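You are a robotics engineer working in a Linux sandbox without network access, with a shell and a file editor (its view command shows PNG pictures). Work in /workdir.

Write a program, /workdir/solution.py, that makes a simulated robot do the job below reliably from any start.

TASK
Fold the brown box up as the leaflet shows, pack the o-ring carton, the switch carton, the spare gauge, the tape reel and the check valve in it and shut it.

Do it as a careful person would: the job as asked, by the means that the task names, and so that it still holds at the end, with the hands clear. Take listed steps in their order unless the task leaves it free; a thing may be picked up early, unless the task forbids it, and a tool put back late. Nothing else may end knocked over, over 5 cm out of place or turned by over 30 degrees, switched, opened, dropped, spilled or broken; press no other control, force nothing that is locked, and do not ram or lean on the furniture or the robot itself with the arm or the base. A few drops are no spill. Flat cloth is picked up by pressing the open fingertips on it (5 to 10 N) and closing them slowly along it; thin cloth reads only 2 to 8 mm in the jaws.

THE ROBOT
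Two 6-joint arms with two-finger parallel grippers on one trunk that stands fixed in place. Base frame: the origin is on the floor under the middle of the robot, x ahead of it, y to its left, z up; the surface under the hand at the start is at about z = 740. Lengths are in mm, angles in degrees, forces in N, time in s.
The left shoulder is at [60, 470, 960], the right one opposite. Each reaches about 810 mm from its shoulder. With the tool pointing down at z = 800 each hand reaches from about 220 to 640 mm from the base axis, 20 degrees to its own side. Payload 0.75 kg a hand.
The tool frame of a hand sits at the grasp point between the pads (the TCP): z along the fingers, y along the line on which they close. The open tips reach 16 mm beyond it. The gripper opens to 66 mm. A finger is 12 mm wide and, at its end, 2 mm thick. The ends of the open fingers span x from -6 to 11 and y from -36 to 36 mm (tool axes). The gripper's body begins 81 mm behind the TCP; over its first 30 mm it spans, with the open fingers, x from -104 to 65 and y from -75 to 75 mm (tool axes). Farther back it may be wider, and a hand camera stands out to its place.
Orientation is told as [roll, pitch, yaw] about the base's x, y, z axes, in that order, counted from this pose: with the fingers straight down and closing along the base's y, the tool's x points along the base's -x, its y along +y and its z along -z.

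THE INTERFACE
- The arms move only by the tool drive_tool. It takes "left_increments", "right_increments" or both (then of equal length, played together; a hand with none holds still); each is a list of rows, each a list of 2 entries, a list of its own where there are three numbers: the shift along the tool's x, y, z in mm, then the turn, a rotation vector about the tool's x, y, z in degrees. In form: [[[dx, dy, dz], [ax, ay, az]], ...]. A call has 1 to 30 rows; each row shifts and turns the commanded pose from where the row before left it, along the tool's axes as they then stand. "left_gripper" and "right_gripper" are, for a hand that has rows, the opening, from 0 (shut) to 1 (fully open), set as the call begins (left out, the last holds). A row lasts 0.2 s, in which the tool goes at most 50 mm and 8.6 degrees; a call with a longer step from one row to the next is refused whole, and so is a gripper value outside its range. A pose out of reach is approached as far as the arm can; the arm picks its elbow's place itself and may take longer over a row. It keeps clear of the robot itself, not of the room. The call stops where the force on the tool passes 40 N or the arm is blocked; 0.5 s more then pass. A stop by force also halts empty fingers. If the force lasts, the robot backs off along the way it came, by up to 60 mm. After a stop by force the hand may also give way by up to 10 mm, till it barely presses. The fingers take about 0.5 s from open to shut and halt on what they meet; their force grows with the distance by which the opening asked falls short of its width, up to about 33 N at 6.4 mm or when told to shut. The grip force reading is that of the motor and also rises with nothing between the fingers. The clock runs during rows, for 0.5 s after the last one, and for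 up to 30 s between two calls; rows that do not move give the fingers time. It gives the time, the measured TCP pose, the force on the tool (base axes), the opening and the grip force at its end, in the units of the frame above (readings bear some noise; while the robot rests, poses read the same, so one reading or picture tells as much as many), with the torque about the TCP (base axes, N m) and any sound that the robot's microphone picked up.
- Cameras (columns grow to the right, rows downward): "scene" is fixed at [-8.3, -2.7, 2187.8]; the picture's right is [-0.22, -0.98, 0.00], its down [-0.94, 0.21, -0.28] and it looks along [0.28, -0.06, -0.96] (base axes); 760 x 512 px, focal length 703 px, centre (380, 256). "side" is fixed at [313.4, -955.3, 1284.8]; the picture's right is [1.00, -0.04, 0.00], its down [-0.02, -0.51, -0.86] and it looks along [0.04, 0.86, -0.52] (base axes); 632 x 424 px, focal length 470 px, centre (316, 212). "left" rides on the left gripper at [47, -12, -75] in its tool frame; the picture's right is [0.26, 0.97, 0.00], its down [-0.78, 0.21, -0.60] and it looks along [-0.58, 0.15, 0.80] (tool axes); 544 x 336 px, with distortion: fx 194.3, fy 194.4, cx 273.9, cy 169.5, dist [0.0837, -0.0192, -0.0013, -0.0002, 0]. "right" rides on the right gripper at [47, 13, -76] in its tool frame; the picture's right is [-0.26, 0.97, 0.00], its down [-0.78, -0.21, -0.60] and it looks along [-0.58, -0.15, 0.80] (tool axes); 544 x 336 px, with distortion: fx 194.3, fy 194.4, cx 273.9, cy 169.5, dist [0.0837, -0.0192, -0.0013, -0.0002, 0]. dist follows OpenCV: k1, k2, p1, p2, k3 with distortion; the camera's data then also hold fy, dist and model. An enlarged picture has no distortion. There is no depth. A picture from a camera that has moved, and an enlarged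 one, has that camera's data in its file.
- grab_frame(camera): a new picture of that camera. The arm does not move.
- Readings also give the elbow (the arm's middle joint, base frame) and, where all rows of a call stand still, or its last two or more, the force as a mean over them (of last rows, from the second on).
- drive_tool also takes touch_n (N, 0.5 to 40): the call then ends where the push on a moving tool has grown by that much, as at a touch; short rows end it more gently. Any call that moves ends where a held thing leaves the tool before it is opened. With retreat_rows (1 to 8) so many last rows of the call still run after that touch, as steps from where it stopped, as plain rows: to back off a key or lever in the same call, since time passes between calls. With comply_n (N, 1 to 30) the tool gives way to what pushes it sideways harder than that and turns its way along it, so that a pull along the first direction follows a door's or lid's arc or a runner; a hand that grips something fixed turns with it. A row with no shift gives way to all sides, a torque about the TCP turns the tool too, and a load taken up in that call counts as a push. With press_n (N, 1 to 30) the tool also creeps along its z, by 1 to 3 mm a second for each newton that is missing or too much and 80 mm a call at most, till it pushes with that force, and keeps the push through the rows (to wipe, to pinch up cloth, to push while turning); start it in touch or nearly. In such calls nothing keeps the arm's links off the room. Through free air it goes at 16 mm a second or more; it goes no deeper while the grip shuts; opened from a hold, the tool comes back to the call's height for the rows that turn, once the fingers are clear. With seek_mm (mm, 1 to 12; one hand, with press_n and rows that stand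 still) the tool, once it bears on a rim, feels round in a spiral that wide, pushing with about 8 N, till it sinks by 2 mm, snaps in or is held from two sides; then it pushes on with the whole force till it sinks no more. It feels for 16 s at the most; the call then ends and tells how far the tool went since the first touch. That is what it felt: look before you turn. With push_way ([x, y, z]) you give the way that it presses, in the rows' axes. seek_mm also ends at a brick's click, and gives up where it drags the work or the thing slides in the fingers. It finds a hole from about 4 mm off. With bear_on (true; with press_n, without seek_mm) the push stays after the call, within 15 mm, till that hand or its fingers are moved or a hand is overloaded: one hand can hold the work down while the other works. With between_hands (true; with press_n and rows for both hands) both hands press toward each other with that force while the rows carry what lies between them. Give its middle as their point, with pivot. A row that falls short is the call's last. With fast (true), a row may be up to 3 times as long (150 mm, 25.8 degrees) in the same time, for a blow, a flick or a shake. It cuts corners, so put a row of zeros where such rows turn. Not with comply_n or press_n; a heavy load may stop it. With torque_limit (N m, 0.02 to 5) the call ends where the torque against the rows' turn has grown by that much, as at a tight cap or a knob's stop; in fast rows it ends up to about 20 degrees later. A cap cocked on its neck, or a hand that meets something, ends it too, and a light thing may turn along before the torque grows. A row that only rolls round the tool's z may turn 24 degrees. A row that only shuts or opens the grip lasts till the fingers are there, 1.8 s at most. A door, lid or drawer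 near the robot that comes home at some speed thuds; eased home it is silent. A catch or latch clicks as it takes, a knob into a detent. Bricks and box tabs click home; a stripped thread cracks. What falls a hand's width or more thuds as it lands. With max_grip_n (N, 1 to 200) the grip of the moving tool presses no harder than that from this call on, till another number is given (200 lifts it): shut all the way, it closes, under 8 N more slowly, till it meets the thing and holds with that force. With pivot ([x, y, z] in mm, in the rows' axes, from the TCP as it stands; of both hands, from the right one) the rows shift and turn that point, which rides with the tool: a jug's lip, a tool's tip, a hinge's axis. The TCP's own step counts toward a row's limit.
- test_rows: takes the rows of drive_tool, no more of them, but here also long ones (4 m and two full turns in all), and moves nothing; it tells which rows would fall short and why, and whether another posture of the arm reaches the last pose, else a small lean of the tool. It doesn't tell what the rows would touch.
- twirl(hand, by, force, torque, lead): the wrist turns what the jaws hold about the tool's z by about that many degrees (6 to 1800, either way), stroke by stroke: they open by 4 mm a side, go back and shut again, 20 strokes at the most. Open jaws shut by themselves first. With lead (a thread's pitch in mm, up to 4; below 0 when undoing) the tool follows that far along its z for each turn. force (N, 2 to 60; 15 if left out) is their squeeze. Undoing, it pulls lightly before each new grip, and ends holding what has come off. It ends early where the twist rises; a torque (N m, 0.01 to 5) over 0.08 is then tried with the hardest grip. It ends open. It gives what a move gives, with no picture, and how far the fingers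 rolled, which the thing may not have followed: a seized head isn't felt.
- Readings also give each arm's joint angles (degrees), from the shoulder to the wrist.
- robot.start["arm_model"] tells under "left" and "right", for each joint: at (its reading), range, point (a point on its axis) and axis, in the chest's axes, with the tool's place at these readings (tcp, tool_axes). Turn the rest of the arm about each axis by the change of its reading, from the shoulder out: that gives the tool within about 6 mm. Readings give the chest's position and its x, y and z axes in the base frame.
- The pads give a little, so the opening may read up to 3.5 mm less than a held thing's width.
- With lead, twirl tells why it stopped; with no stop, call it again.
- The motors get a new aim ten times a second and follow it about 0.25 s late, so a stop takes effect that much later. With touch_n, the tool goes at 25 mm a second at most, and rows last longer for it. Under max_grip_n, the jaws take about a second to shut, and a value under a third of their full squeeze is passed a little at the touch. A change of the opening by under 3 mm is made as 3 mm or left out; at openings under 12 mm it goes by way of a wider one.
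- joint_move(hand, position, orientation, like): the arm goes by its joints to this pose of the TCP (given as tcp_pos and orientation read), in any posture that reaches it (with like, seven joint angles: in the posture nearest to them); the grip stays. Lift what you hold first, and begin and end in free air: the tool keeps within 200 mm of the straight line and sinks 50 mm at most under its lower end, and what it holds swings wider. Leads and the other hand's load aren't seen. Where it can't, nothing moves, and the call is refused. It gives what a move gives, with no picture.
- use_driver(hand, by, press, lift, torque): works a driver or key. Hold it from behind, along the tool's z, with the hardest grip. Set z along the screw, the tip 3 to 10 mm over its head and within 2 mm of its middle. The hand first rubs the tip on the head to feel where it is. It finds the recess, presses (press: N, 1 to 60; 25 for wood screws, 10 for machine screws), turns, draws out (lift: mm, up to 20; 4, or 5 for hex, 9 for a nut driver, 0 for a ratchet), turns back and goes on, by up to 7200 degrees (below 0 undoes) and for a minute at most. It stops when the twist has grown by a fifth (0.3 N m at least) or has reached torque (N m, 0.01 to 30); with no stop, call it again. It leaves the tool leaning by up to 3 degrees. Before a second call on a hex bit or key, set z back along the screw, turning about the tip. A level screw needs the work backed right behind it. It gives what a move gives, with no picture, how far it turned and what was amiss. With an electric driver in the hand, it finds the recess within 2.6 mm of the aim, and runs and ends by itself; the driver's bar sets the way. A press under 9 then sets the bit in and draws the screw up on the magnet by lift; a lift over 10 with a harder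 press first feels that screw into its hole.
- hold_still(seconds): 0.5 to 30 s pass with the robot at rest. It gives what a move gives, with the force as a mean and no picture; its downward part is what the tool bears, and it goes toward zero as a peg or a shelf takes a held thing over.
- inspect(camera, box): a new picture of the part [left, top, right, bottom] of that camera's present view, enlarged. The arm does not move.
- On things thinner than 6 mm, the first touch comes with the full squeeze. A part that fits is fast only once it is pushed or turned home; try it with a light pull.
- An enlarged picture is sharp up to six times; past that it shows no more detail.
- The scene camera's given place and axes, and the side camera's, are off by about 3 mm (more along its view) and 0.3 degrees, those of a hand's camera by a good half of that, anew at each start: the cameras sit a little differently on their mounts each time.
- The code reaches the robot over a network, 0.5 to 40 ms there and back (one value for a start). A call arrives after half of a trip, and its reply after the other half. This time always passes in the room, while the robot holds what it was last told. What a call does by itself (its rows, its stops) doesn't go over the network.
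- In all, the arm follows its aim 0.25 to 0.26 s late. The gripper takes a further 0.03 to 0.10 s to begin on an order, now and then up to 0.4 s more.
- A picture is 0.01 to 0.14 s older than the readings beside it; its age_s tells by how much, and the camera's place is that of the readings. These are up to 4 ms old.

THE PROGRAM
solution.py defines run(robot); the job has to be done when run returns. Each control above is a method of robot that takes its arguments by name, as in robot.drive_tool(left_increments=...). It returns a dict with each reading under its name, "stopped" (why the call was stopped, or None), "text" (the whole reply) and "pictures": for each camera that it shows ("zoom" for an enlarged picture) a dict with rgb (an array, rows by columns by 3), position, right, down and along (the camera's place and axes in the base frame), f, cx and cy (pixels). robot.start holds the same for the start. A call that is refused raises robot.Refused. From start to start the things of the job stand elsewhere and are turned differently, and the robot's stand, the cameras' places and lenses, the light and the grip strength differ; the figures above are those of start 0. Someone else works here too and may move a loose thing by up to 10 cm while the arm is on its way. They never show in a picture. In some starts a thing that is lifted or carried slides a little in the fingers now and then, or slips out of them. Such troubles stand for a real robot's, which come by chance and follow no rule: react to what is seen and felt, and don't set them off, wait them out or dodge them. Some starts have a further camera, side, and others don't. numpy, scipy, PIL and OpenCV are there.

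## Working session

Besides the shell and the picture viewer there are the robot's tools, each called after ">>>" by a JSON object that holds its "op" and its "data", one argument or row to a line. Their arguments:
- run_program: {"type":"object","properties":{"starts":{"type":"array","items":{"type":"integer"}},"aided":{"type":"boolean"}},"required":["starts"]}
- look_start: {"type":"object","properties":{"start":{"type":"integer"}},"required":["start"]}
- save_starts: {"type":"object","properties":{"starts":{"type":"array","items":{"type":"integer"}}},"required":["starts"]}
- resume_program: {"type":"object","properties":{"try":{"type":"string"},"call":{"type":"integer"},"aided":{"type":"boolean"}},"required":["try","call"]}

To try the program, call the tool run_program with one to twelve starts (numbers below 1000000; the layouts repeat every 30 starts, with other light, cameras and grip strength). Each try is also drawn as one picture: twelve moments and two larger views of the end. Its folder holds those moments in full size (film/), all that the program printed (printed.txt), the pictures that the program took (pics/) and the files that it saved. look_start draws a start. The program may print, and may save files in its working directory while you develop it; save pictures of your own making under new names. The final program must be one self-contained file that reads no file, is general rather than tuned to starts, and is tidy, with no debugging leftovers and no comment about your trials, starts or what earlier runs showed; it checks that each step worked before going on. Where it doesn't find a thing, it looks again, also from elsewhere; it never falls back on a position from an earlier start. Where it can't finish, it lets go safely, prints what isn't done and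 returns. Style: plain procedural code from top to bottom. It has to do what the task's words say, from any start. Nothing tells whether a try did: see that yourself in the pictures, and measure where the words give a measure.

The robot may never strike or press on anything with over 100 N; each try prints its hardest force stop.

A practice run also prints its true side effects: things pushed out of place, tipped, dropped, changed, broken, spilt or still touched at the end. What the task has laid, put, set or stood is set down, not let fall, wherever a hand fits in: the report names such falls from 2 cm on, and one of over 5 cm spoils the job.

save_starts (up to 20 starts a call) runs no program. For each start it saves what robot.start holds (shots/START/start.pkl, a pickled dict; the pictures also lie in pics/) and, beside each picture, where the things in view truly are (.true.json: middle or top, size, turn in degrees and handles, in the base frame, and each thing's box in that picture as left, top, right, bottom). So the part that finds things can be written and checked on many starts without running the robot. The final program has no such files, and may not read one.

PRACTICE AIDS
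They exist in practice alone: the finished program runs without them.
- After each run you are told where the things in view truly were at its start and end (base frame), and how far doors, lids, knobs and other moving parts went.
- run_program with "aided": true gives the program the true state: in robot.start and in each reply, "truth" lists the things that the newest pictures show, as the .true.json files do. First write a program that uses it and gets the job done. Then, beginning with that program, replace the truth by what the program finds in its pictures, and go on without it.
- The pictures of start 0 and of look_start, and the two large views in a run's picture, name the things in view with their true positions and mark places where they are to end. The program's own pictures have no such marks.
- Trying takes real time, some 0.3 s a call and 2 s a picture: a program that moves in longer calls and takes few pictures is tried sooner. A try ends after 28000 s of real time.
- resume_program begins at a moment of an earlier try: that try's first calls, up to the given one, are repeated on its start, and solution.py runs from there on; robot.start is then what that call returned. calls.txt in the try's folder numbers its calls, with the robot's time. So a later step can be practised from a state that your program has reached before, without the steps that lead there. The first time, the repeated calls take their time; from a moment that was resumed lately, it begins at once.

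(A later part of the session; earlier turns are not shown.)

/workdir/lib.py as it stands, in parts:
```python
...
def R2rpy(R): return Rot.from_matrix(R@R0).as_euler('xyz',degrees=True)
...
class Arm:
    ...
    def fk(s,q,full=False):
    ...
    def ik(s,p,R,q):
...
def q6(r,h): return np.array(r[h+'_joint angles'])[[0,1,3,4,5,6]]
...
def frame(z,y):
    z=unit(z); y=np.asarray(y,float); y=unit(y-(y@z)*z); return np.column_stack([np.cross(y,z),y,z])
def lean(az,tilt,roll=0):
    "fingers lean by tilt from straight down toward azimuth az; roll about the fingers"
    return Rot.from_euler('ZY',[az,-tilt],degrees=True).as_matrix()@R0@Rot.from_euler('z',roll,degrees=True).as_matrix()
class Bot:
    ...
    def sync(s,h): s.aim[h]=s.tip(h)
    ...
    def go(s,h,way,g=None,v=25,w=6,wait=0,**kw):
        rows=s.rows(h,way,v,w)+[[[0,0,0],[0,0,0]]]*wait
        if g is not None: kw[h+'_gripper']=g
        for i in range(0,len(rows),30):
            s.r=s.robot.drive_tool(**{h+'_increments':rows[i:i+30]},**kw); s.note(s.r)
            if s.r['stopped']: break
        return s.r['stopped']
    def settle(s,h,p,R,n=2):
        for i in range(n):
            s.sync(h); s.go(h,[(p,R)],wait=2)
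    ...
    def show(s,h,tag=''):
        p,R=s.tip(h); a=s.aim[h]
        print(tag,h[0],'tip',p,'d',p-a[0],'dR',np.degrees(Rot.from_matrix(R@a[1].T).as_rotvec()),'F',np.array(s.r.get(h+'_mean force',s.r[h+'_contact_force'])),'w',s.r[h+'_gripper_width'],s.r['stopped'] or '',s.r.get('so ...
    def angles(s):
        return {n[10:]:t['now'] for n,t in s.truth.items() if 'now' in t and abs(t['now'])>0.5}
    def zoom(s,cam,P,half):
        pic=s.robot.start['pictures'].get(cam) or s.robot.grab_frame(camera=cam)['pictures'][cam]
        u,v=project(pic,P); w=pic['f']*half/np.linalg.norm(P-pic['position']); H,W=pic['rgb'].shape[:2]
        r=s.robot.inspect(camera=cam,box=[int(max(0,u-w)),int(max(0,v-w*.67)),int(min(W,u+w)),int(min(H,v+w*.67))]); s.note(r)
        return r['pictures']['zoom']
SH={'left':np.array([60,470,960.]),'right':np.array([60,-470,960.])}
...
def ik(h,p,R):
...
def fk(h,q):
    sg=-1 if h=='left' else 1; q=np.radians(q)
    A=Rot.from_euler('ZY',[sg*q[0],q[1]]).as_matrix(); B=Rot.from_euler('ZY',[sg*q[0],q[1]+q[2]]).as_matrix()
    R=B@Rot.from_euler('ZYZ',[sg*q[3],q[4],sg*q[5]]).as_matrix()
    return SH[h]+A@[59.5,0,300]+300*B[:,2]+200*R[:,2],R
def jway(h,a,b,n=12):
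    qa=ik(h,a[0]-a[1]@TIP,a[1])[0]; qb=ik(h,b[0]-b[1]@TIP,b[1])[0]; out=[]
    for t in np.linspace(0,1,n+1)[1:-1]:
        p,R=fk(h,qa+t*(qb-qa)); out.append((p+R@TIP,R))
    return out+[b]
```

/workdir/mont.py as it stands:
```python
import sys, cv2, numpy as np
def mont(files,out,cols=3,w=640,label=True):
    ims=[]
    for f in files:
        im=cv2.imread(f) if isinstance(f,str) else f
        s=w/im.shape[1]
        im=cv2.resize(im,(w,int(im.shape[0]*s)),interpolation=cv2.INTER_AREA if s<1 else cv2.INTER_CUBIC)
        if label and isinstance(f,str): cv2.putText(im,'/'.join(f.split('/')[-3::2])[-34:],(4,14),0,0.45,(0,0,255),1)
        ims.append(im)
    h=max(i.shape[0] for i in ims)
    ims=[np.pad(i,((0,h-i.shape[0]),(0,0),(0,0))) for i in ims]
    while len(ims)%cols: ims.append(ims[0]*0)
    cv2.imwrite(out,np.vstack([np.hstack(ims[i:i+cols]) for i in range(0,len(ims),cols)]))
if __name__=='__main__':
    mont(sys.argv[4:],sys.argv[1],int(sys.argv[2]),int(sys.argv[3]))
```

>>> {"op": "run_program", "data": {
  "starts": [11],
  "aided": true
}}

```text
start 11: the program ran to its end; ended at 62 s after 36 calls; force stops 0; side effects: spares box is still touched; picture: runs/010_start11/film.png
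truly, at the start (base frame, mm): brown box middle [451.0, 29.0, 741.0], turned 180.0 degrees; o-ring carton middle [356.0, 317.0, 750.0], turned 5.0 degrees; brown box inside top [451.0, 27.0, 743.0], turned 180.0 degrees; switch carton middle [476.0, -413.0, 750.0], turned 175.0 degrees; spare gauge middle [365.0, -374.0, 751.0], turned -156.0 degrees; tape reel middle [500.0, 465.0, 748.0], turned 98.0 degrees; check valve middle [576.0, -376.0, 750.0], turned -162.0 degrees; brown box right front ear middle [324.0, 142.0, 741.0], turned to -0.0 degrees (shut 90.0, open 0.0); brown box right side middle [323.0, 29.0, 741.0], turned to 0.0 degrees (shut 90.0, open 0.0); brown box front wall middle [452.0, 142.0, 741.0], turned to -0.0 degrees (shut 90.0, open 0.0); brown box right back ear middle [323.0, -83.0, 741.0], turned to 0.0 degrees (shut 90.0, open 0.0); brown box right lid wing middle [333.0, -195.0, 741.0], turned to 0.0 degrees (shut 90.0, open 0.0); brown box wall top middle [452.0, 172.0, 741.0], turned to -0.0 degrees (shut 90.0, open 0.0); brown box inner wall middle [452.0, 201.0, 741.0], turned to -0.0 degrees (shut 90.0, open 0.0); brown box back wall middle [451.0, -85.0, 741.0], turned to -0.0 degrees (shut 90.0, open 0.0); brown box lid middle [450.0, -193.0, 741.0], turned to 0.0 degrees (shut 90.0, open 0.0)
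truly, at the end (base frame, mm): brown box middle [462.0, 26.0, 742.0], turned -178.0 degrees; o-ring carton middle [356.0, 317.0, 750.0], turned 5.0 degrees; brown box inside top [462.0, 24.0, 743.0], turned -178.0 degrees; switch carton middle [476.0, -413.0, 750.0], turned 175.0 degrees; spare gauge middle [365.0, -374.0, 751.0], turned -156.0 degrees; tape reel middle [500.0, 465.0, 748.0], turned 98.0 degrees; check valve middle [576.0, -376.0, 750.0], turned -162.0 degrees; brown box front wall middle [458.0, 139.0, 742.0], turned to 0.0 degrees (shut 90.0, open 0.0); brown box right side middle [334.0, 22.0, 742.0], turned to 0.5 degrees (shut 90.0, open 0.0); brown box wall top middle [457.0, 169.0, 742.0], turned to -0.0 degrees (shut 90.0, open 0.0); brown box right back ear middle [337.0, -90.0, 742.0], turned to 0.1 degrees (shut 90.0, open 0.0); brown box inner wall middle [457.0, 198.0, 742.0], turned to -0.0 degrees (shut 90.0, open 0.0); brown box left front ear middle [586.0, 142.0, 742.0], turned to 0.0 degrees (shut 90.0, open 0.0); brown box back wall middle [465.0, -87.0, 742.0], turned to -0.0 degrees (shut 90.0, open 0.0); brown box left side middle [590.0, 30.0, 742.0], turned to 0.0 degrees (shut 90.0, open 0.0); brown box right front ear middle [330.0, 135.0, 742.0], turned to 0.0 degrees (shut 90.0, open 0.0)
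truly, parts that move: brown box right front ear turns from 90 (shut) to 0 (open) degrees: -0 at the start, -0 to -0 on the way, 0 at the end; brown box right side turns from 90 (shut) to 0 (open) degrees: 0 at the start, 0 to 0.6 on the way, 0.5 at the end; brown box front wall turns from 90 (shut) to 0 (open) degrees: -0 at the start, -0 to -0 on the way, 0 at the end; brown box right back ear turns from 90 (shut) to 0 (open) degrees: 0 at the start, 0 to 0.1 on the way, 0.1 at the end; brown box right lid wing turns from 90 (shut) to 0 (open) degrees: 0 at the start, 0 to 0 on the way, 0 at the end; brown box wall top turns from 90 (shut) to 0 (open) degrees: -0 at the start, -0 to -0 on the way, -0 at the end; brown box inner wall turns from 90 (shut) to 0 (open) degrees: -0 at the start, -0 to -0 on the way, -0 at the end; brown box back wall turns from 90 (shut) to 0 (open) degrees: -0 at the start, -0.1 to -0 on the way, -0 at the end
 l tip [470.3  89.4 748.1] d [ 0.6 -0.5 11.8] dR [-0.4  0.2  0.3] F [-3.8  3.4  8.2] w 0.0  
 r tip [316.8 -20.7 774.1] d [1.8 1.2 1.6] dR [ 0.2 -0.3 -0.2] F [0.5 0.9 1.2] w 65.9  
 r tip [315.2 -21.5 747.6] d [ 0.2  0.4 20.1] dR [-0.   0.1  0. ] F [-1.2 -0.4  5.4] w 65.9 stopped in row 8 (right hand): the force on the tool changed by as much as was asked; the commanded pose now lies on the row's line, as far along as the tool got 
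[0, 0, -4] r tip [315.2 -21.5 747.7] d [0.  0.  4.1] dR [-0.   0.1  0. ] F [-1.6 -3.3  7.3] w 65.9  
    {} [452.0, 28.0, 741.0]
[20, 0, 0] r tip [318.  -18.  747.4] d [-17.2   3.5   3.8] dR [-0.3  0.7  1.5] F [-10.1 -11.   12.2] w 65.9  
    {} [452.0, 28.0, 741.0]
[15, 0, 0] r tip [332.6 -13.8 747.3] d [-17.6   7.6   3.7] dR [0.2 0.7 1.3] F [-8.6 -5.8  7.8] w 65.9  
    {} [454.0, 28.0, 741.0]
[0, 0, 10] r tip [341.4 -20.5 747.3] d [-8.8  1.  -6.3] dR [-0.4  0.9  0.3] F [-2.2 -1.7 -0.3] w 65.9  
    {} [461.0, 27.0, 742.0]
[0, 0, 8] r tip [342.2 -23.  749.9] d [ -8.1  -1.6 -11.7] dR [-1.   1.1  0.4] F [-1.2  0.4 -2.2] w 65.9  
    {'right side': 0.6} [462.0, 26.0, 742.0]
[0, 0, 8] r tip [345.4 -24.5 759.5] d [ -4.8  -3.  -10.1] dR [-0.8  0.9  0. ] F [ 0.   0.6 -2.1] w 65.9  
    {'right side': 0.6} [462.0, 26.0, 742.0]
[10, 0, 8] r tip [354.1 -24.5 766.1] d [ -6.2  -3.1 -11.5] dR [-1.   1.1  0.1] F [-0.9 -0.4 -2. ] w 65.9  
    {'right side': 0.6} [462.0, 26.0, 742.0]
[15, 0, 5] r tip [370.1 -24.4 776.1] d [-5.1 -2.9 -6.5] dR [-0.5  0.8 -0. ] F [-1.4 -1.6 -0.5] w 65.9  
    {'right side': 0.6} [462.0, 26.0, 742.0]
[15, 0, 0] r tip [386.9 -21.5 783.3] d [-3.4 -0.   0.7] dR [0.2 0.4 0. ] F [-2.5 -3.4  0.8] w 65.9  
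    {'right side': 0.6} [462.0, 26.0, 742.0]
[-40, 0, 0] r tip [351.9 -23.8 775.2] d [ 1.7 -2.3 -7.4] dR [-0.4  0.6 -0. ] F [ 2.5  3.7 -1.7] w 65.9  
    {'right side': 0.6} [462.0, 26.0, 742.0]
[45, 0, 0] r tip [391.7 -22.  783.9] d [-3.6 -0.6  1.3] dR [0.1 0.4 0.1] F [-2.9 -4.2  0.5] w 65.9  
    {'right side': 0.6} [462.0, 26.0, 742.0]
[15, 0, 0] r tip [406.4 -21.2 783.7] d [-3.8  0.3  1.1] dR [0.2 0.5 0. ] F [-3.2 -3.7  0.9] w 65.9  
    {'right side': 0.6} [462.0, 26.0, 742.0]
[-50, 0, 0] r tip [360.1 -23.  773.9] d [-0.2 -1.5 -8.7] dR [-0.5  0.7 -0. ] F [ 3.   3.9 -1.5] w 65.9  
    {'right side': 0.6} [462.0, 26.0, 742.0]
[0, 0, 0] r tip [359.1 -23.  776.1] d [-1.1 -1.5 -6.5] dR [-0.4  0.6  0.1] F [ 1.3  1.6 -1.1] w 65.9  
    {} [462.0, 26.0, 742.0]
```

```bash
cd /workdir; python3 mont.py v/a.png 3 600 $(ls runs/010_start11/pics/*zoom.png | head -6)
```

```text
(no output)
```

View /workdir/v/a.png

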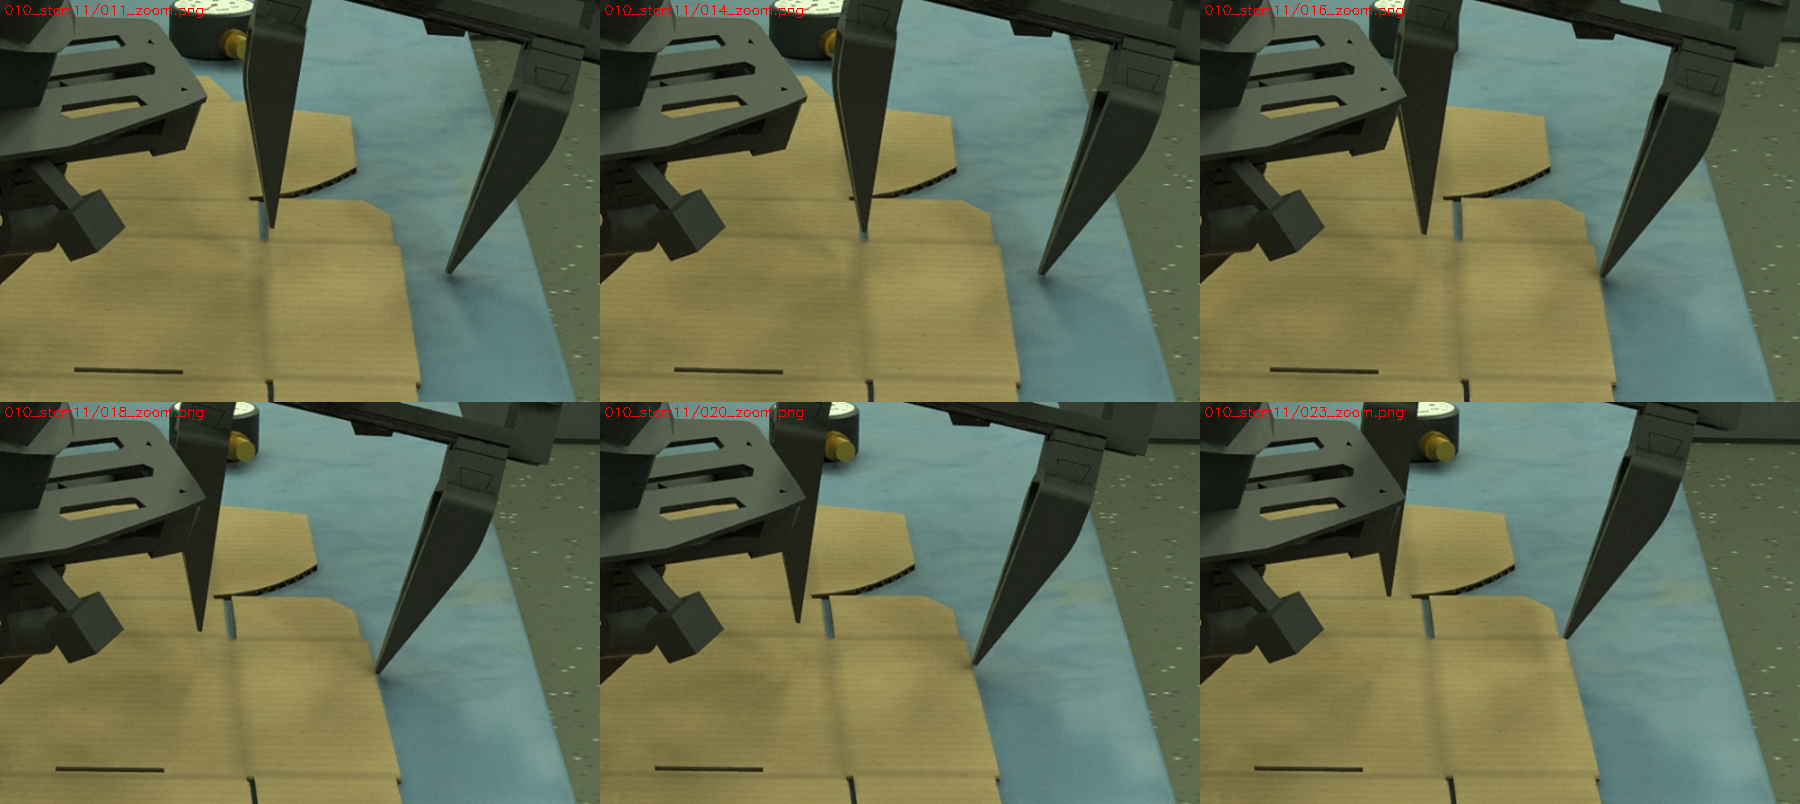

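```bash
cd /workdir; cat > solution.py <<'E'
exec(open('/workdir/lib.py').read())
def run(robot):
    b=Bot(robot); L,Rt='left','right'
    RL=lean(-55,30); PL=np.array([490,50,743.])
    b.go(L,[(PL+[0,0,150],RL),(PL+[0,0,25],RL)],g=0,wait=2); b.settle(L,PL+[0,0,25],RL,1)
    b.go(L,[(PL-[0,0,20],RL)],v=5,touch_n=3); b.sync(L)
    b.go(L,[(b.aim[L][0]-[10,-10,30],RL)],wait=3); b.show(L)
    R=frame([0.25,0.35,-1],[-1,0,0]); P=np.array([290,10,740.])+33*np.array([-R[0,1],-R[1,1],-R[2,1]])
    b.go(Rt,jway(Rt,b.aim[Rt],(P+[20,0,90],R))+[(P+[0,0,25],R)],g=1,wait=2); b.settle(Rt,P+[0,0,25],R,1); b.show(Rt)
    b.go(Rt,[(P-[0,0,20],R)],v=5,touch_n=2); b.show(Rt); b.sync(Rt)
    def st(d):
        b.go(Rt,[(b.aim[Rt][0]+d,R)],v=5,wait=2); b.show(Rt,str(d)); b.zoom('side',np.array([340,0,770.]),110); print('   ',b.angles(),b.truth['brown box']['centre'])
    st([20,0,2]);st([20,0,0]);st([0,0,8]);st([0,0,8]);st([0,0,8]);st([0,0,8]);st([10,0,8]);st([15,0,0]);st([-40,0,0])
    st([45,0,0]);st([15,0,0]);st([-50,0,0])
    robot.hold_still(seconds=20); st([0,0,0])
E
```

```text
(no output)
```

>>> {"op": "run_program", "data": {
  "starts": [11],
  "aided": true
}}

```text
start 11: the program ran to its end; ended at 61 s after 34 calls; force stops 0; side effects: spares box is still touched; picture: runs/011_start11/film.png
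truly, at the start (base frame, mm): brown box middle [451.0, 29.0, 741.0], turned 180.0 degrees; o-ring carton middle [356.0, 317.0, 750.0], turned 5.0 degrees; brown box inside top [451.0, 27.0, 743.0], turned 180.0 degrees; switch carton middle [476.0, -413.0, 750.0], turned 175.0 degrees; spare gauge middle [365.0, -374.0, 751.0], turned -156.0 degrees; tape reel middle [500.0, 465.0, 748.0], turned 98.0 degrees; check valve middle [576.0, -376.0, 750.0], turned -162.0 degrees; brown box right front ear middle [324.0, 142.0, 741.0], turned to -0.0 degrees (shut 90.0, open 0.0); brown box right side middle [323.0, 29.0, 741.0], turned to 0.0 degrees (shut 90.0, open 0.0); brown box front wall middle [452.0, 142.0, 741.0], turned to -0.0 degrees (shut 90.0, open 0.0); brown box right back ear middle [323.0, -83.0, 741.0], turned to 0.0 degrees (shut 90.0, open 0.0); brown box right lid wing middle [333.0, -195.0, 741.0], turned to 0.0 degrees (shut 90.0, open 0.0); brown box wall top middle [452.0, 172.0, 741.0], turned to -0.0 degrees (shut 90.0, open 0.0); brown box inner wall middle [452.0, 201.0, 741.0], turned to -0.0 degrees (shut 90.0, open 0.0); brown box back wall middle [451.0, -85.0, 741.0], turned to -0.0 degrees (shut 90.0, open 0.0); brown box lid middle [450.0, -193.0, 741.0], turned to 0.0 degrees (shut 90.0, open 0.0)
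truly, at the end (base frame, mm): brown box middle [452.0, 28.0, 741.0], turned 180.0 degrees; o-ring carton middle [356.0, 317.0, 750.0], turned 5.0 degrees; brown box inside top [452.0, 27.0, 743.0], turned 180.0 degrees; switch carton middle [476.0, -413.0, 750.0], turned 175.0 degrees; spare gauge middle [365.0, -374.0, 751.0], turned -156.0 degrees; tape reel middle [500.0, 465.0, 748.0], turned 98.0 degrees; check valve middle [576.0, -376.0, 750.0], turned -162.0 degrees; brown box right side middle [323.0, 29.0, 741.0], turned to 0.0 degrees (shut 90.0, open 0.0); brown box front wall middle [452.0, 142.0, 742.0], turned to 0.0 degrees (shut 90.0, open 0.0); brown box left side middle [580.0, 28.0, 742.0], turned to 0.0 degrees (shut 90.0, open 0.0); brown box right back ear middle [323.0, -84.0, 742.0], turned to 0.0 degrees (shut 90.0, open 0.0); brown box wall top middle [452.0, 171.0, 742.0], turned to -0.0 degrees (shut 90.0, open 0.0); brown box left front ear middle [580.0, 140.0, 742.0], turned to 0.0 degrees (shut 90.0, open 0.0); brown box back wall middle [451.0, -85.0, 741.0], turned to 0.0 degrees (shut 90.0, open 0.0); brown box inner wall middle [452.0, 201.0, 742.0], turned to -0.0 degrees (shut 90.0, open 0.0); brown box right front ear middle [324.0, 141.0, 741.0], turned to -0.0 degrees (shut 90.0, open 0.0)
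truly, parts that move: brown box right front ear turns from 90 (shut) to 0 (open) degrees: -0 at the start, -0 to -0 on the way, -0 at the end; brown box right side turns from 90 (shut) to 0 (open) degrees: 0 at the start, 0 to 0 on the way, 0 at the end; brown box front wall turns from 90 (shut) to 0 (open) degrees: -0 at the start, -0 to -0 on the way, 0 at the end; brown box right back ear turns from 90 (shut) to 0 (open) degrees: 0 at the start, 0 to 0 on the way, 0 at the end; brown box right lid wing turns from 90 (shut) to 0 (open) degrees: 0 at the start, 0 to 0 on the way, 0 at the end; brown box wall top turns from 90 (shut) to 0 (open) degrees: -0 at the start, -0 to -0 on the way, -0 at the end; brown box inner wall turns from 90 (shut) to 0 (open) degrees: -0 at the start, -0 to -0 on the way, -0 at the end; brown box back wall turns from 90 (shut) to 0 (open) degrees: -0 at the start, -0 to -0 on the way, 0 at the end
 l tip [489.1  50.5 748.3] d [10.2 -9.4 29.8] dR [-2.1 -2.   0.2] F [-2.7  2.4 17. ] w 0.0  
 r tip [321.8   8.  771.8] d [-0.3  0.5 -0.4] dR [ 0.2 -0.  -0. ] F [0.7 0.7 0.9] w 65.9  
 r tip [320.7   7.4 747.5] d [-1.4 -0.1 20.3] dR [0.  0.1 0.5] F [-0.8 -3.1  3.9] w 65.9 stopped in row 7 (right hand): the force on the tool changed by as much as was asked; the commanded pose now lies on the row's line, as far along as the tool got 
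[20, 0, 2] r tip [338.    6.7 751.7] d [-2.7 -0.7  2.2] dR [0.1 0.2 0.3] F [-2.3 -3.6  1.1] w 65.9  
    {} [452.0, 28.0, 741.0]
[20, 0, 0] r tip [357.4   7.1 751.2] d [-3.3 -0.3  1.7] dR [0.1 0.3 0.3] F [-2.4 -3.6  0.9] w 65.9  
    {} [452.0, 28.0, 741.0]
[0, 0, 8] r tip [356.1   4.5 750.1] d [-4.7 -2.9 -7.4] dR [-0.7  0.7  0.3] F [-0.9 -0.5 -0.7] w 65.9  
    {} [452.0, 28.0, 741.0]
[0, 0, 8] r tip [355.3   2.5 752.7] d [ -5.4  -4.9 -12.8] dR [-1.2  1.   0.2] F [-0.1 -0.  -2.1] w 65.9  
    {} [452.0, 28.0, 741.0]
[0, 0, 8] r tip [355.6   2.7 761.3] d [ -5.2  -4.7 -12.2] dR [-1.2  1.1  0.2] F [-0.1 -0.2 -2.1] w 65.9  
    {} [452.0, 28.0, 741.0]
[0, 0, 8] r tip [355.6   2.9 769.9] d [ -5.1  -4.5 -11.6] dR [-1.1  1.   0.2] F [-0.6 -0.3 -2.3] w 65.9  
    {} [452.0, 28.0, 741.0]
[10, 0, 8] r tip [364.5   2.9 776.8] d [ -6.3  -4.5 -12.7] dR [-1.2  1.1  0.3] F [-0.2 -0.2 -2.5] w 65.9  
    {} [452.0, 28.0, 741.0]
[15, 0, 0] r tip [381.7   6.5 790.4] d [-4.  -0.9  1. ] dR [0.  0.5 0.3] F [-2.3 -3.4  0.5] w 65.9  
    {} [452.0, 28.0, 741.0]
[-40, 0, 0] r tip [347.1   5.  781.9] d [ 1.3 -2.5 -7.5] dR [-0.5  0.4  0. ] F [ 2.6  4.1 -1.7] w 65.9  
    {} [452.0, 28.0, 741.0]
[45, 0, 0] r tip [387.4   5.9 791.8] d [-3.3 -1.5  2.3] dR [0.2 0.2 0.1] F [-2.8 -3.6  1. ] w 65.9  
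    {} [452.0, 28.0, 741.0]
[15, 0, 0] r tip [401.8   6.7 791.8] d [-3.9 -0.8  2.3] dR [0.2 0.2 0.2] F [-2.9 -3.7  1. ] w 65.9  
    {} [452.0, 28.0, 741.0]
[-50, 0, 0] r tip [358.2   4.5 781.9] d [ 2.4 -3.  -7.5] dR [-0.5  0.4  0. ] F [ 2.9  4.4 -1.5] w 65.9  
    {} [452.0, 28.0, 741.0]
[0, 0, 0] r tip [356.9   4.4 784. ] d [ 1.2 -3.  -5.4] dR [-0.4  0.3  0.1] F [ 1.2  1.8 -1.1] w 65.9  
    {} [452.0, 28.0, 741.0]
```

```bash
cd /workdir; cat > solution.py <<'E'
exec(open('/workdir/lib.py').read())
def run(robot):
    rng=np.random.default_rng(1); cmd={}; log=[]
    q0={'left':np.array([35,40,75,10,55,0.]),'right':np.array([35,25,100,-10,45,0.])}
    for h in SH:
        p,R=fk(h,q0[h]); r=robot.joint_move(hand=h,position=p.tolist(),orientation=R2rpy(R).tolist()); cmd[h]=(p,R)
    print(r['text'][-200:],cmd)
    q={h:q0[h].copy() for h in SH}
    for it in range(70):
        kw={}; n=4
        for h in SH:
            s=rng.choice([0.5,1.5,4]); d=rng.normal(size=6)*s*np.array([1,.6,.6,2,1.5,2])-0.25*(q[h]-q0[h])
            if it%7==6: d*=0
            rows=[]
            for k in range(n):
                q[h]=q[h]+d/n; p2,R2=fk(h,q[h]); p,R=cmd[h]
                rows.append([(R.T@(p2-p)).tolist(),np.degrees(Rot.from_matrix(R.T@R2).as_rotvec()).tolist()]); cmd[h]=(p2,R2)
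            kw[h+'_increments']=rows+[[[0,0,0],[0,0,0]]]*3
        r=robot.drive_tool(**kw)
        if r['stopped'] or 'reach' in r['text']: print(it,r['text'][-200:])
        log.append(({h:q[h].copy() for h in SH},{k:v for k,v in r.items() if k.startswith(('left_','right_','time'))}))
    pickle.dump(log,open('id.pkl','wb'))
E
cat > idfit.py <<'E'
exec(open('lib.py').read())
import sys
np.set_printoptions(precision=2)
from scipy.optimize import least_squares
def jac(h,q):
    p,R=fk(h,q); J=np.zeros((6,6))
    for j in range(6):
        e=np.zeros(6); e[j]=0.01; p2,R2=fk(h,q+e); J[:3,j]=(p2-p)/1000/np.radians(.01); J[3:,j]=Rot.from_matrix(R2@R.T).as_rotvec()/np.radians(.01)
    return J
for f in sys.argv[1:]:
  log=pickle.load(open(f,'rb'))
  for h in SH:
    C=np.array([c[h] for c,r in log]); Q=np.array([q6(r,h) for c,r in log])
    T=np.array([jac(h,q6(r,h)).T@np.r_[r[h+'_mean force'],r[h+'_moment']] for c,r in log])
    print(f,h)
    for j in range(6):
        def sim(x):
            q=Q[0,j]; o=[q]
            for c in C[1:,j]: q=np.clip(q,c+x[1]-x[0],c+x[1]+x[0]); o.append(q)
            return np.array(o)-Q[:,j]
        s=least_squares(sim,[.5,0]); E=np.radians(Q[:,j]-C[:,j]); k=np.polyfit(E,T[:,j],1)
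        print(j,'play,bias',s.x,'rms %.2f'%np.std(s.fun),'raw %.2f'%np.std(Q[:,j]-C[:,j]),'kp,t0',k,'res %.2f'%np.std(T[:,j]-np.polyval(k,E)))
    if h=='left':
        for i in range(1,16): print(C[i]-C[i-1],Q[i]-C[i])
E
```

```text
(no output)
```

>>> {"op": "run_program", "data": {
  "starts": [11,3],
  "aided": true
}}

```text
start 11: the program ran to its end; ended at 137 s after 72 calls; force stops 0; side effects: none; picture: runs/012_start11/film.png
truly, at the start (base frame, mm): brown box middle [451.0, 29.0, 741.0], turned 180.0 degrees; o-ring carton middle [356.0, 317.0, 750.0], turned 5.0 degrees; brown box inside top [451.0, 27.0, 743.0], turned 180.0 degrees; switch carton middle [476.0, -413.0, 750.0], turned 175.0 degrees; spare gauge middle [365.0, -374.0, 751.0], turned -156.0 degrees; tape reel middle [500.0, 465.0, 748.0], turned 98.0 degrees; check valve middle [576.0, -376.0, 750.0], turned -162.0 degrees; brown box right front ear middle [324.0, 142.0, 741.0], turned to -0.0 degrees (shut 90.0, open 0.0); brown box right side middle [323.0, 29.0, 741.0], turned to 0.0 degrees (shut 90.0, open 0.0); brown box front wall middle [452.0, 142.0, 741.0], turned to -0.0 degrees (shut 90.0, open 0.0); brown box right back ear middle [323.0, -83.0, 741.0], turned to 0.0 degrees (shut 90.0, open 0.0); brown box right lid wing middle [333.0, -195.0, 741.0], turned to 0.0 degrees (shut 90.0, open 0.0); brown box wall top middle [452.0, 172.0, 741.0], turned to -0.0 degrees (shut 90.0, open 0.0); brown box inner wall middle [452.0, 201.0, 741.0], turned to -0.0 degrees (shut 90.0, open 0.0); brown box back wall middle [451.0, -85.0, 741.0], turned to -0.0 degrees (shut 90.0, open 0.0); brown box lid middle [450.0, -193.0, 741.0], turned to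 0.0 degrees (shut 90.0, open 0.0)
truly, at the end (base frame, mm): brown box middle [451.0, 29.0, 741.0], turned 180.0 degrees; o-ring carton middle [356.0, 317.0, 750.0], turned 5.0 degrees; brown box inside top [451.0, 27.0, 743.0], turned 180.0 degrees; switch carton middle [476.0, -413.0, 750.0], turned 175.0 degrees; spare gauge middle [365.0, -374.0, 751.0], turned -156.0 degrees; tape reel middle [500.0, 465.0, 748.0], turned 98.0 degrees; check valve middle [576.0, -376.0, 750.0], turned -162.0 degrees; brown box lid middle [450.0, -193.0, 741.0], turned to 0.0 degrees (shut 90.0, open 0.0); brown box lid flap middle [450.0, -296.0, 741.0], turned to 0.0 degrees (shut 90.0, open 0.0); brown box front wall middle [452.0, 142.0, 741.0], turned to -0.0 degrees (shut 90.0, open 0.0); brown box wall top middle [452.0, 172.0, 741.0], turned to -0.0 degrees (shut 90.0, open 0.0); brown box inner wall middle [452.0, 201.0, 741.0], turned to -0.0 degrees (shut 90.0, open 0.0); brown box left front ear middle [580.0, 141.0, 741.0], turned to -0.0 degrees (shut 90.0, open 0.0); brown box right lid wing middle [333.0, -195.0, 741.0], turned to 0.0 degrees (shut 90.0, open 0.0); brown box left lid wing middle [568.0, -196.0, 741.0], turned to 0.0 degrees (shut 90.0, open 0.0); brown box back wall middle [451.0, -85.0, 741.0], turned to -0.0 degrees (shut 90.0, open 0.0)
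truly, parts that move: brown box right front ear turns from 90 (shut) to 0 (open) degrees: -0 at the start, -0 to -0 on the way, -0 at the end; brown box right side turns from 90 (shut) to 0 (open) degrees: 0 at the start, 0 to 0 on the way, 0 at the end; brown box front wall turns from 90 (shut) to 0 (open) degrees: -0 at the start, -0 to -0 on the way, -0 at the end; brown box right back ear turns from 90 (shut) to 0 (open) degrees: 0 at the start, 0 to 0 on the way, 0 at the end; brown box right lid wing turns from 90 (shut) to 0 (open) degrees: 0 at the start, 0 to 0 on the way, 0 at the end; brown box wall top turns from 90 (shut) to 0 (open) degrees: -0 at the start, -0 to -0 on the way, -0 at the end; brown box inner wall turns from 90 (shut) to 0 (open) degrees: -0 at the start, -0 to -0 on the way, -0 at the end; brown box back wall turns from 90 (shut) to 0 (open) degrees: -0 at the start, -0 to -0 on the way, -0 at the end
.1
right_joint angles: [35.2, 25.5, 0.0, 99.9, -10.0, 45.3, 0.7]
right_elbow: [209.1, -364.9, 1205.2]
chest position: [-0.0, 0.1, 960.1]
chest axes: [[1.0, 0.0, 0.0], [0.0, 1.0, 0.0], [0.0, 0.0, 1.0]] {'left': (array([491. , 133.5, 830.1]), array([[-0.9,  0.5,  0.1],
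       [ 0.5,  0.8, -0.2],
       [-0.2, -0.2, -1. ]])), 'right': (array([ 452.9, -224.9,  839.5]), array([[-0.7, -0.6,  0.2],
       [-0.7,  0.7,  0. ],
       [-0.2, -0.1, -1. ]]))}

start 3: the program ran to its end; ended at 137 s after 72 calls; force stops 0; side effects: none; picture: runs/012_start3/film.png
truly, at the start (base frame, mm): brown box middle [438.0, 29.0, 741.0], turned 164.0 degrees; o-ring carton middle [306.0, 309.0, 750.0], turned -158.0 degrees; brown box inside top [438.0, 27.0, 743.0], turned 164.0 degrees; switch carton middle [652.0, -272.0, 750.0], turned -115.0 degrees; spare gauge middle [365.0, -387.0, 751.0], turned 84.0 degrees; tape reel middle [466.0, 343.0, 748.0], turned 149.0 degrees; check valve middle [530.0, -437.0, 750.0], turned 14.0 degrees; brown box right side middle [315.0, 65.0, 741.0], turned to 0.0 degrees (shut 90.0, open 0.0); brown box right front ear middle [347.0, 173.0, 741.0], turned to -0.0 degrees (shut 90.0, open 0.0); brown box front wall middle [470.0, 138.0, 741.0], turned to -0.0 degrees (shut 90.0, open 0.0); brown box wall top middle [478.0, 166.0, 741.0], turned to -0.0 degrees (shut 90.0, open 0.0); brown box right back ear middle [284.0, -43.0, 741.0], turned to 0.0 degrees (shut 90.0, open 0.0); brown box right lid wing middle [263.0, -154.0, 741.0], turned to 0.0 degrees (shut 90.0, open 0.0); brown box inner wall middle [486.0, 195.0, 741.0], turned to -0.0 degrees (shut 90.0, open 0.0); brown box lid middle [376.0, -183.0, 741.0], turned to 0.0 degrees (shut 90.0, open 0.0); brown box back wall middle [407.0, -80.0, 741.0], turned to -0.0 degrees (shut 90.0, open 0.0)
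truly, at the end (base frame, mm): brown box middle [438.0, 29.0, 741.0], turned 164.0 degrees; o-ring carton middle [306.0, 309.0, 750.0], turned -158.0 degrees; brown box inside top [438.0, 27.0, 743.0], turned 164.0 degrees; switch carton middle [652.0, -272.0, 750.0], turned -115.0 degrees; spare gauge middle [365.0, -387.0, 751.0], turned 84.0 degrees; tape reel middle [466.0, 343.0, 748.0], turned 149.0 degrees; check valve middle [530.0, -437.0, 750.0], turned 14.0 degrees; brown box left lid wing middle [488.0, -220.0, 741.0], turned to 0.0 degrees (shut 90.0, open 0.0); brown box front wall middle [470.0, 138.0, 741.0], turned to -0.0 degrees (shut 90.0, open 0.0); brown box wall top middle [478.0, 166.0, 741.0], turned to -0.0 degrees (shut 90.0, open 0.0); brown box lid middle [376.0, -183.0, 741.0], turned to 0.0 degrees (shut 90.0, open 0.0); brown box inner wall middle [486.0, 195.0, 741.0], turned to -0.0 degrees (shut 90.0, open 0.0); brown box lid flap middle [348.0, -283.0, 741.0], turned to 0.0 degrees (shut 90.0, open 0.0); brown box left front ear middle [593.0, 101.0, 741.0], turned to -0.0 degrees (shut 90.0, open 0.0); brown box left back ear middle [530.0, -115.0, 741.0], turned to 0.0 degrees (shut 90.0, open 0.0); brown box back wall middle [407.0, -80.0, 741.0], turned to -0.0 degrees (shut 90.0, open 0.0)
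truly, parts that move: brown box right side turns from 90 (shut) to 0 (open) degrees: 0 at the start, 0 to 0 on the way, 0 at the end; brown box right front ear turns from 90 (shut) to 0 (open) degrees: -0 at the start, -0 to -0 on the way, -0 at the end; brown box front wall turns from 90 (shut) to 0 (open) degrees: -0 at the start, -0 to -0 on the way, -0 at the end; brown box wall top turns from 90 (shut) to 0 (open) degrees: -0 at the start, -0 to -0 on the way, -0 at the end; brown box right back ear turns from 90 (shut) to 0 (open) degrees: 0 at the start, 0 to 0 on the way, 0 at the end; brown box right lid wing turns from 90 (shut) to 0 (open) degrees: 0 at the start, 0 to 0 on the way, 0 at the end; brown box inner wall turns from 90 (shut) to 0 (open) degrees: -0 at the start, -0 to -0 on the way, -0 at the end; brown box lid turns from 90 (shut) to 0 (open) degrees: 0 at the start, 0 to 0 on the way, 0 at the end
.0
right_joint angles: [35.3, 25.4, 0.0, 99.9, -10.0, 45.3, 0.5]
right_elbow: [209.0, -365.0, 1205.0]
chest position: [-0.0, 0.0, 960.0]
chest axes: [[1.0, 0.0, 0.0], [0.0, 1.0, 0.0], [0.0, 0.0, 1.0]] {'left': (array([491. , 133.5, 830.1]), array([[-0.9,  0.5,  0.1],
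       [ 0.5,  0.8, -0.2],
       [-0.2, -0.2, -1. ]])), 'right': (array([ 452.9, -224.9,  839.5]), array([[-0.7, -0.6,  0.2],
       [-0.7,  0.7,  0. ],
       [-0.2, -0.1, -1. ]]))}
```

```bash
cd /workdir; python3 idfit.py runs/01[23]*/id.pkl | awk 'NR<31 || (NR>30 && !/^\[/)'
```

```text
runs/012_start11/id.pkl left
0 play,bias [0.19 0.07] rms 0.09 raw 0.21 kp,t0 [16.5  -0.03] res 0.13
1 play,bias [0.79 1.5 ] rms 0.12 raw 0.63 kp,t0 [21.21 -0.49] res 0.36
2 play,bias [0.37 0.36] rms 0.21 raw 0.39 kp,t0 [84.49 -0.47] res 0.42
3 play,bias [ 0.15 -0.17] rms 0.17 raw 0.23 kp,t0 [ 1.86 -0.  ] res 0.06
4 play,bias [0.11 0.09] rms 0.22 raw 0.25 kp,t0 [-29.68   0.01] res 0.47
5 play,bias [0.26 0.09] rms 0.22 raw 0.33 kp,t0 [ 3.69 -0.01] res 0.03
[-1.03  0.46  0.33 -1.56 -2.01 -0.37] [0.1  0.64 0.44 0.04 0.11 0.08]
[-0.26 -0.13  0.28  1.83 -0.58  0.12] [ 0.36  0.76  0.27 -0.29  0.19  0.06]
[-1.83 -0.77  0.08 -3.58  0.18  0.75] [ 0.29  1.54  0.19 -0.01  0.11 -0.39]
[-0.28  0.83 -0.84  2.89  0.31 -3.47] [ 0.37  0.71  0.93 -0.3  -0.2   0.28]
[ 0.89  0.51 -1.15  0.19  3.03  0.25] [-0.23  0.5   1.08  0.01 -0.13 -0.07]
[0. 0. 0. 0. 0. 0.] [-0.23  0.6   0.98  0.01 -0.13 -0.07]
[ 0.18 -0.53  1.57 -7.37 -0.79  1.18] [-0.2   1.23 -0.29  0.29  0.27 -0.15]
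[ 0.47 -0.43 -0.23  2.98 -0.37  0.1 ] [-0.07  1.66  0.04 -0.59  0.33 -0.05]
[-1.39  0.54  1.66 -4.1  -5.74  2.61] [ 0.12  1.12 -0.22  0.41  0.37 -0.56]
[ 2.63 -1.17  0.54  0.09 -3.82 -2.45] [-0.11  2.29 -0.16 -0.28  0.5   0.39]
[ 1.89 -0.91 -0.81  4.88  3.89 -8.55] [-0.3   2.3   0.66 -0.26  0.3   0.14]
[-0.55 -0.32 -0.06  1.16  1.05  2.23] [ 0.24  2.32  0.52 -0.62  0.26  0.21]
[0. 0. 0. 0. 0. 0.] [ 0.24  2.32  0.42 -0.62  0.26  0.21]
[ 11.     2.52  -2.78  -6.27   1.49 -10.14] [ 0.05  0.9   0.5  -0.15  0.07  0.34]
[-1.57 -0.07  1.14 -1.66  4.71 10.9 ] [ 0.22  0.97 -0.15  0.    0.26 -0.25]
runs/012_start11/id.pkl right
0 play,bias [ 0.22 -0.03] rms 0.11 raw 0.24 kp,t0 [17.9  -0.02] res 0.11
1 play,bias [0.64 0.98] rms 0.07 raw 0.52 kp,t0 [31.87 -0.37] res 0.36
2 play,bias [0.48 0.65] rms 0.17 raw 0.46 kp,t0 [80.47 -0.86] res 0.39
3 play,bias [0.08 0.03] rms 0.22 raw 0.23 kp,t0 [0.08 0.01] res 0.06
4 play,bias [0.09 0.01] rms 0.23 raw 0.24 kp,t0 [5.1  0.06] res 0.42
5 play,bias [ 0.29 -0.04] rms 0.28 raw 0.40 kp,t0 [3.4  0.01] res 0.03
runs/012_start3/id.pkl left
0 play,bias [0.2  0.07] rms 0.09 raw 0.22 kp,t0 [10.22 -0.01] res 0.16
1 play,bias [0.76 1.5 ] rms 0.11 raw 0.62 kp,t0 [18.6  -0.39] res 0.42
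2 play,bias [0.35 0.4 ] rms 0.18 raw 0.37 kp,t0 [115.11  -0.64] res 0.49
3 play,bias [ 0.13 -0.13] rms 0.17 raw 0.21 kp,t0 [ 1.08 -0.  ] res 0.06
4 play,bias [0.12 0.12] rms 0.19 raw 0.23 kp,t0 [20.57 -0.02] res 0.59
5 play,bias [0.26 0.12] rms 0.20 raw 0.32 kp,t0 [ 5.2  -0.01] res 0.03
runs/012_start3/id.pkl right
0 play,bias [ 0.21 -0.03] rms 0.08 raw 0.22 kp,t0 [13.94 -0.01] res 0.10
1 play,bias [0.63 1.  ] rms 0.08 raw 0.53 kp,t0 [24.99 -0.26] res 0.37
2 play,bias [0.47 0.68] rms 0.13 raw 0.42 kp,t0 [97.03 -1.06] res 0.33
3 play,bias [ 0.11 -0.  ] rms 0.16 raw 0.20 kp,t0 [1.7 0. ] res 0.06
4 play,bias [ 0.1  -0.01] rms 0.15 raw 0.17 kp,t0 [11.95  0.08] res 0.43
5 play,bias [ 0.29 -0.04] rms 0.23 raw 0.36 kp,t0 [ 4.58 -0.  ] res 0.03
```

```bash
cd /workdir; cat > solution.py <<'E'
exec(open('/workdir/lib.py').read())
def run(robot):
    rng=np.random.default_rng(2); cmd={}; log=[]
    q0={'left':np.array([10,20,90,10,55,0.]),'right':np.array([10,20,90,-10,45,0.])}
    for h in SH:
        p,R=fk(h,q0[h]); r=robot.joint_move(hand=h,position=p.tolist(),orientation=R2rpy(R).tolist()); cmd[h]=(p,R)
    q={h:q0[h].copy() for h in SH}
    def step(d,n):
        kw={}
        for h in SH:
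            rows=[]
            for k in range(n):
                q[h]=q[h]+d[h]/n; p2,R2=fk(h,q[h]); p,R=cmd[h]
                rows.append([(R.T@(p2-p)).tolist(),np.degrees(Rot.from_matrix(R.T@R2).as_rotvec()).tolist()]); cmd[h]=(p2,R2)
            kw[h+'_increments']=rows+[[[0,0,0],[0,0,0]]]*3
        r=robot.drive_tool(**kw)
        if r['stopped'] or 'reach' in r['text']: print(r['text'][-200:])
        log.append(({h:q[h].copy() for h in SH},{k:v for k,v in r.items() if k.startswith(('left_','right_','time'))}))
    for it in range(22):
        d={}
        for h in SH:
            sg=1 if h=='left' else -1
            while True:
                az=rng.uniform(-25,25); rr=rng.uniform(250,650); p=SH[h]+[rr*np.cos(np.radians(az)),rr*np.sin(np.radians(az)),rng.uniform(-110,80)]
                qq,dd=ik(h,p,lean(az+rng.uniform(-70,70),rng.uniform(-10,50),rng.uniform(-60,60)))
                if dd<590 and 20<qq[4]<110 and abs(qq[3])<70 and abs(qq[5])<80 and qq[1]<60 and p[0]>330 and p[0]<720: break
            d[h]=qq-q[h]
        step(d,27)
        for k in range(3): step({h:rng.normal(size=6)*np.array([1,1.5,1.5,2,1.5,2]) for h in SH},4)
    pickle.dump(log,open('id.pkl','wb')); log=[]
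    step({h:ik(h,np.array([560,SH[h][1]*1.25,800]),lean(0,10))[0]-q[h] for h in SH},27)
    for d in ([0,0,-30],[0,0,-12],[0,0,-10],[0,0,-8],[-6,0,0],[-6,0,0],[0,12,0],[0,12,0],[0,-24,0],[0,-24,0],[12,24,0],[0,0,60]):
        step({h:ik(h,cmd[h][0]+d,cmd[h][1])[0]-q[h] for h in SH},6)
    pickle.dump(log,open('con.pkl','wb'))
E
```

```text
(no output)
```

>>> {"op": "run_program", "data": {
  "starts": [8],
  "aided": true
}}

```text
start 8: the program ran to its end; ended at 308 s after 103 calls; force stops 1, the hardest at 40 N; side effects: none; picture: runs/013_start8/film.png
truly, at the start (base frame, mm): brown box middle [410.0, 28.0, 741.0], turned -167.0 degrees; o-ring carton middle [480.0, 500.0, 750.0], turned -36.0 degrees; brown box inside top [411.0, 27.0, 743.0], turned -167.0 degrees; switch carton middle [404.0, -388.0, 750.0], turned -22.0 degrees; spare gauge middle [311.0, -356.0, 751.0], turned -140.0 degrees; tape reel middle [558.0, 318.0, 748.0], turned -5.0 degrees; check valve middle [713.0, -228.0, 750.0], turned 176.0 degrees; brown box right lid wing middle [347.0, -217.0, 741.0], turned to 0.0 degrees (shut 90.0, open 0.0); brown box lid middle [460.0, -187.0, 741.0], turned to 0.0 degrees (shut 90.0, open 0.0); brown box front wall middle [385.0, 139.0, 741.0], turned to -0.0 degrees (shut 90.0, open 0.0); brown box right back ear middle [311.0, -110.0, 741.0], turned to 0.0 degrees (shut 90.0, open 0.0); brown box wall top middle [378.0, 168.0, 741.0], turned to -0.0 degrees (shut 90.0, open 0.0); brown box right front ear middle [260.0, 109.0, 741.0], turned to -0.0 degrees (shut 90.0, open 0.0); brown box inner wall middle [371.0, 196.0, 741.0], turned to -0.0 degrees (shut 90.0, open 0.0); brown box back wall middle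 [436.0, -82.0, 741.0], turned to -0.0 degrees (shut 90.0, open 0.0); brown box lid flap middle [484.0, -288.0, 741.0], turned to 0.0 degrees (shut 90.0, open 0.0)
truly, at the end (base frame, mm): brown box middle [410.0, 28.0, 741.0], turned -167.0 degrees; o-ring carton middle [480.0, 500.0, 750.0], turned -36.0 degrees; brown box inside top [411.0, 27.0, 743.0], turned -167.0 degrees; switch carton middle [404.0, -388.0, 750.0], turned -22.0 degrees; spare gauge middle [311.0, -356.0, 751.0], turned -140.0 degrees; tape reel middle [558.0, 318.0, 748.0], turned -5.0 degrees; check valve middle [713.0, -228.0, 750.0], turned 176.0 degrees; brown box lid flap middle [484.0, -288.0, 741.0], turned to 0.0 degrees (shut 90.0, open 0.0); brown box lid middle [460.0, -187.0, 741.0], turned to 0.0 degrees (shut 90.0, open 0.0); brown box left front ear middle [510.0, 167.0, 741.0], turned to -0.0 degrees (shut 90.0, open 0.0); brown box inner wall middle [371.0, 196.0, 741.0], turned to -0.0 degrees (shut 90.0, open 0.0); brown box right lid wing middle [347.0, -217.0, 741.0], turned to 0.0 degrees (shut 90.0, open 0.0); brown box left lid wing middle [576.0, -164.0, 741.0], turned to 0.0 degrees (shut 90.0, open 0.0)
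truly, parts that move: brown box right lid wing turns from 90 (shut) to 0 (open) degrees: 0 at the start, 0 to 0 on the way, 0 at the end; brown box lid turns from 90 (shut) to 0 (open) degrees: 0 at the start, 0 to 0 on the way, 0 at the end; brown box front wall turns from 90 (shut) to 0 (open) degrees: -0 at the start, -0 to -0 on the way, -0 at the end; brown box right back ear turns from 90 (shut) to 0 (open) degrees: 0 at the start, 0 to 0 on the way, 0 at the end; brown box wall top turns from 90 (shut) to 0 (open) degrees: -0 at the start, -0 to -0 on the way, -0 at the end; brown box right front ear turns from 90 (shut) to 0 (open) degrees: -0 at the start, -0 to -0 on the way, -0 at the end; brown box inner wall turns from 90 (shut) to 0 (open) degrees: -0 at the start, -0 to -0 on the way, -0 at the end; brown box back wall turns from 90 (shut) to 0 (open) degrees: -0 at the start, -0 to -0 on the way, -0 at the end
0]]
stops so far: 1, the hardest at 40 N
stopped in row 8 (left hand): the force on the tool passed its limit at 40 N (the readings are from after the stop); the commanded pose is now the measured one
```

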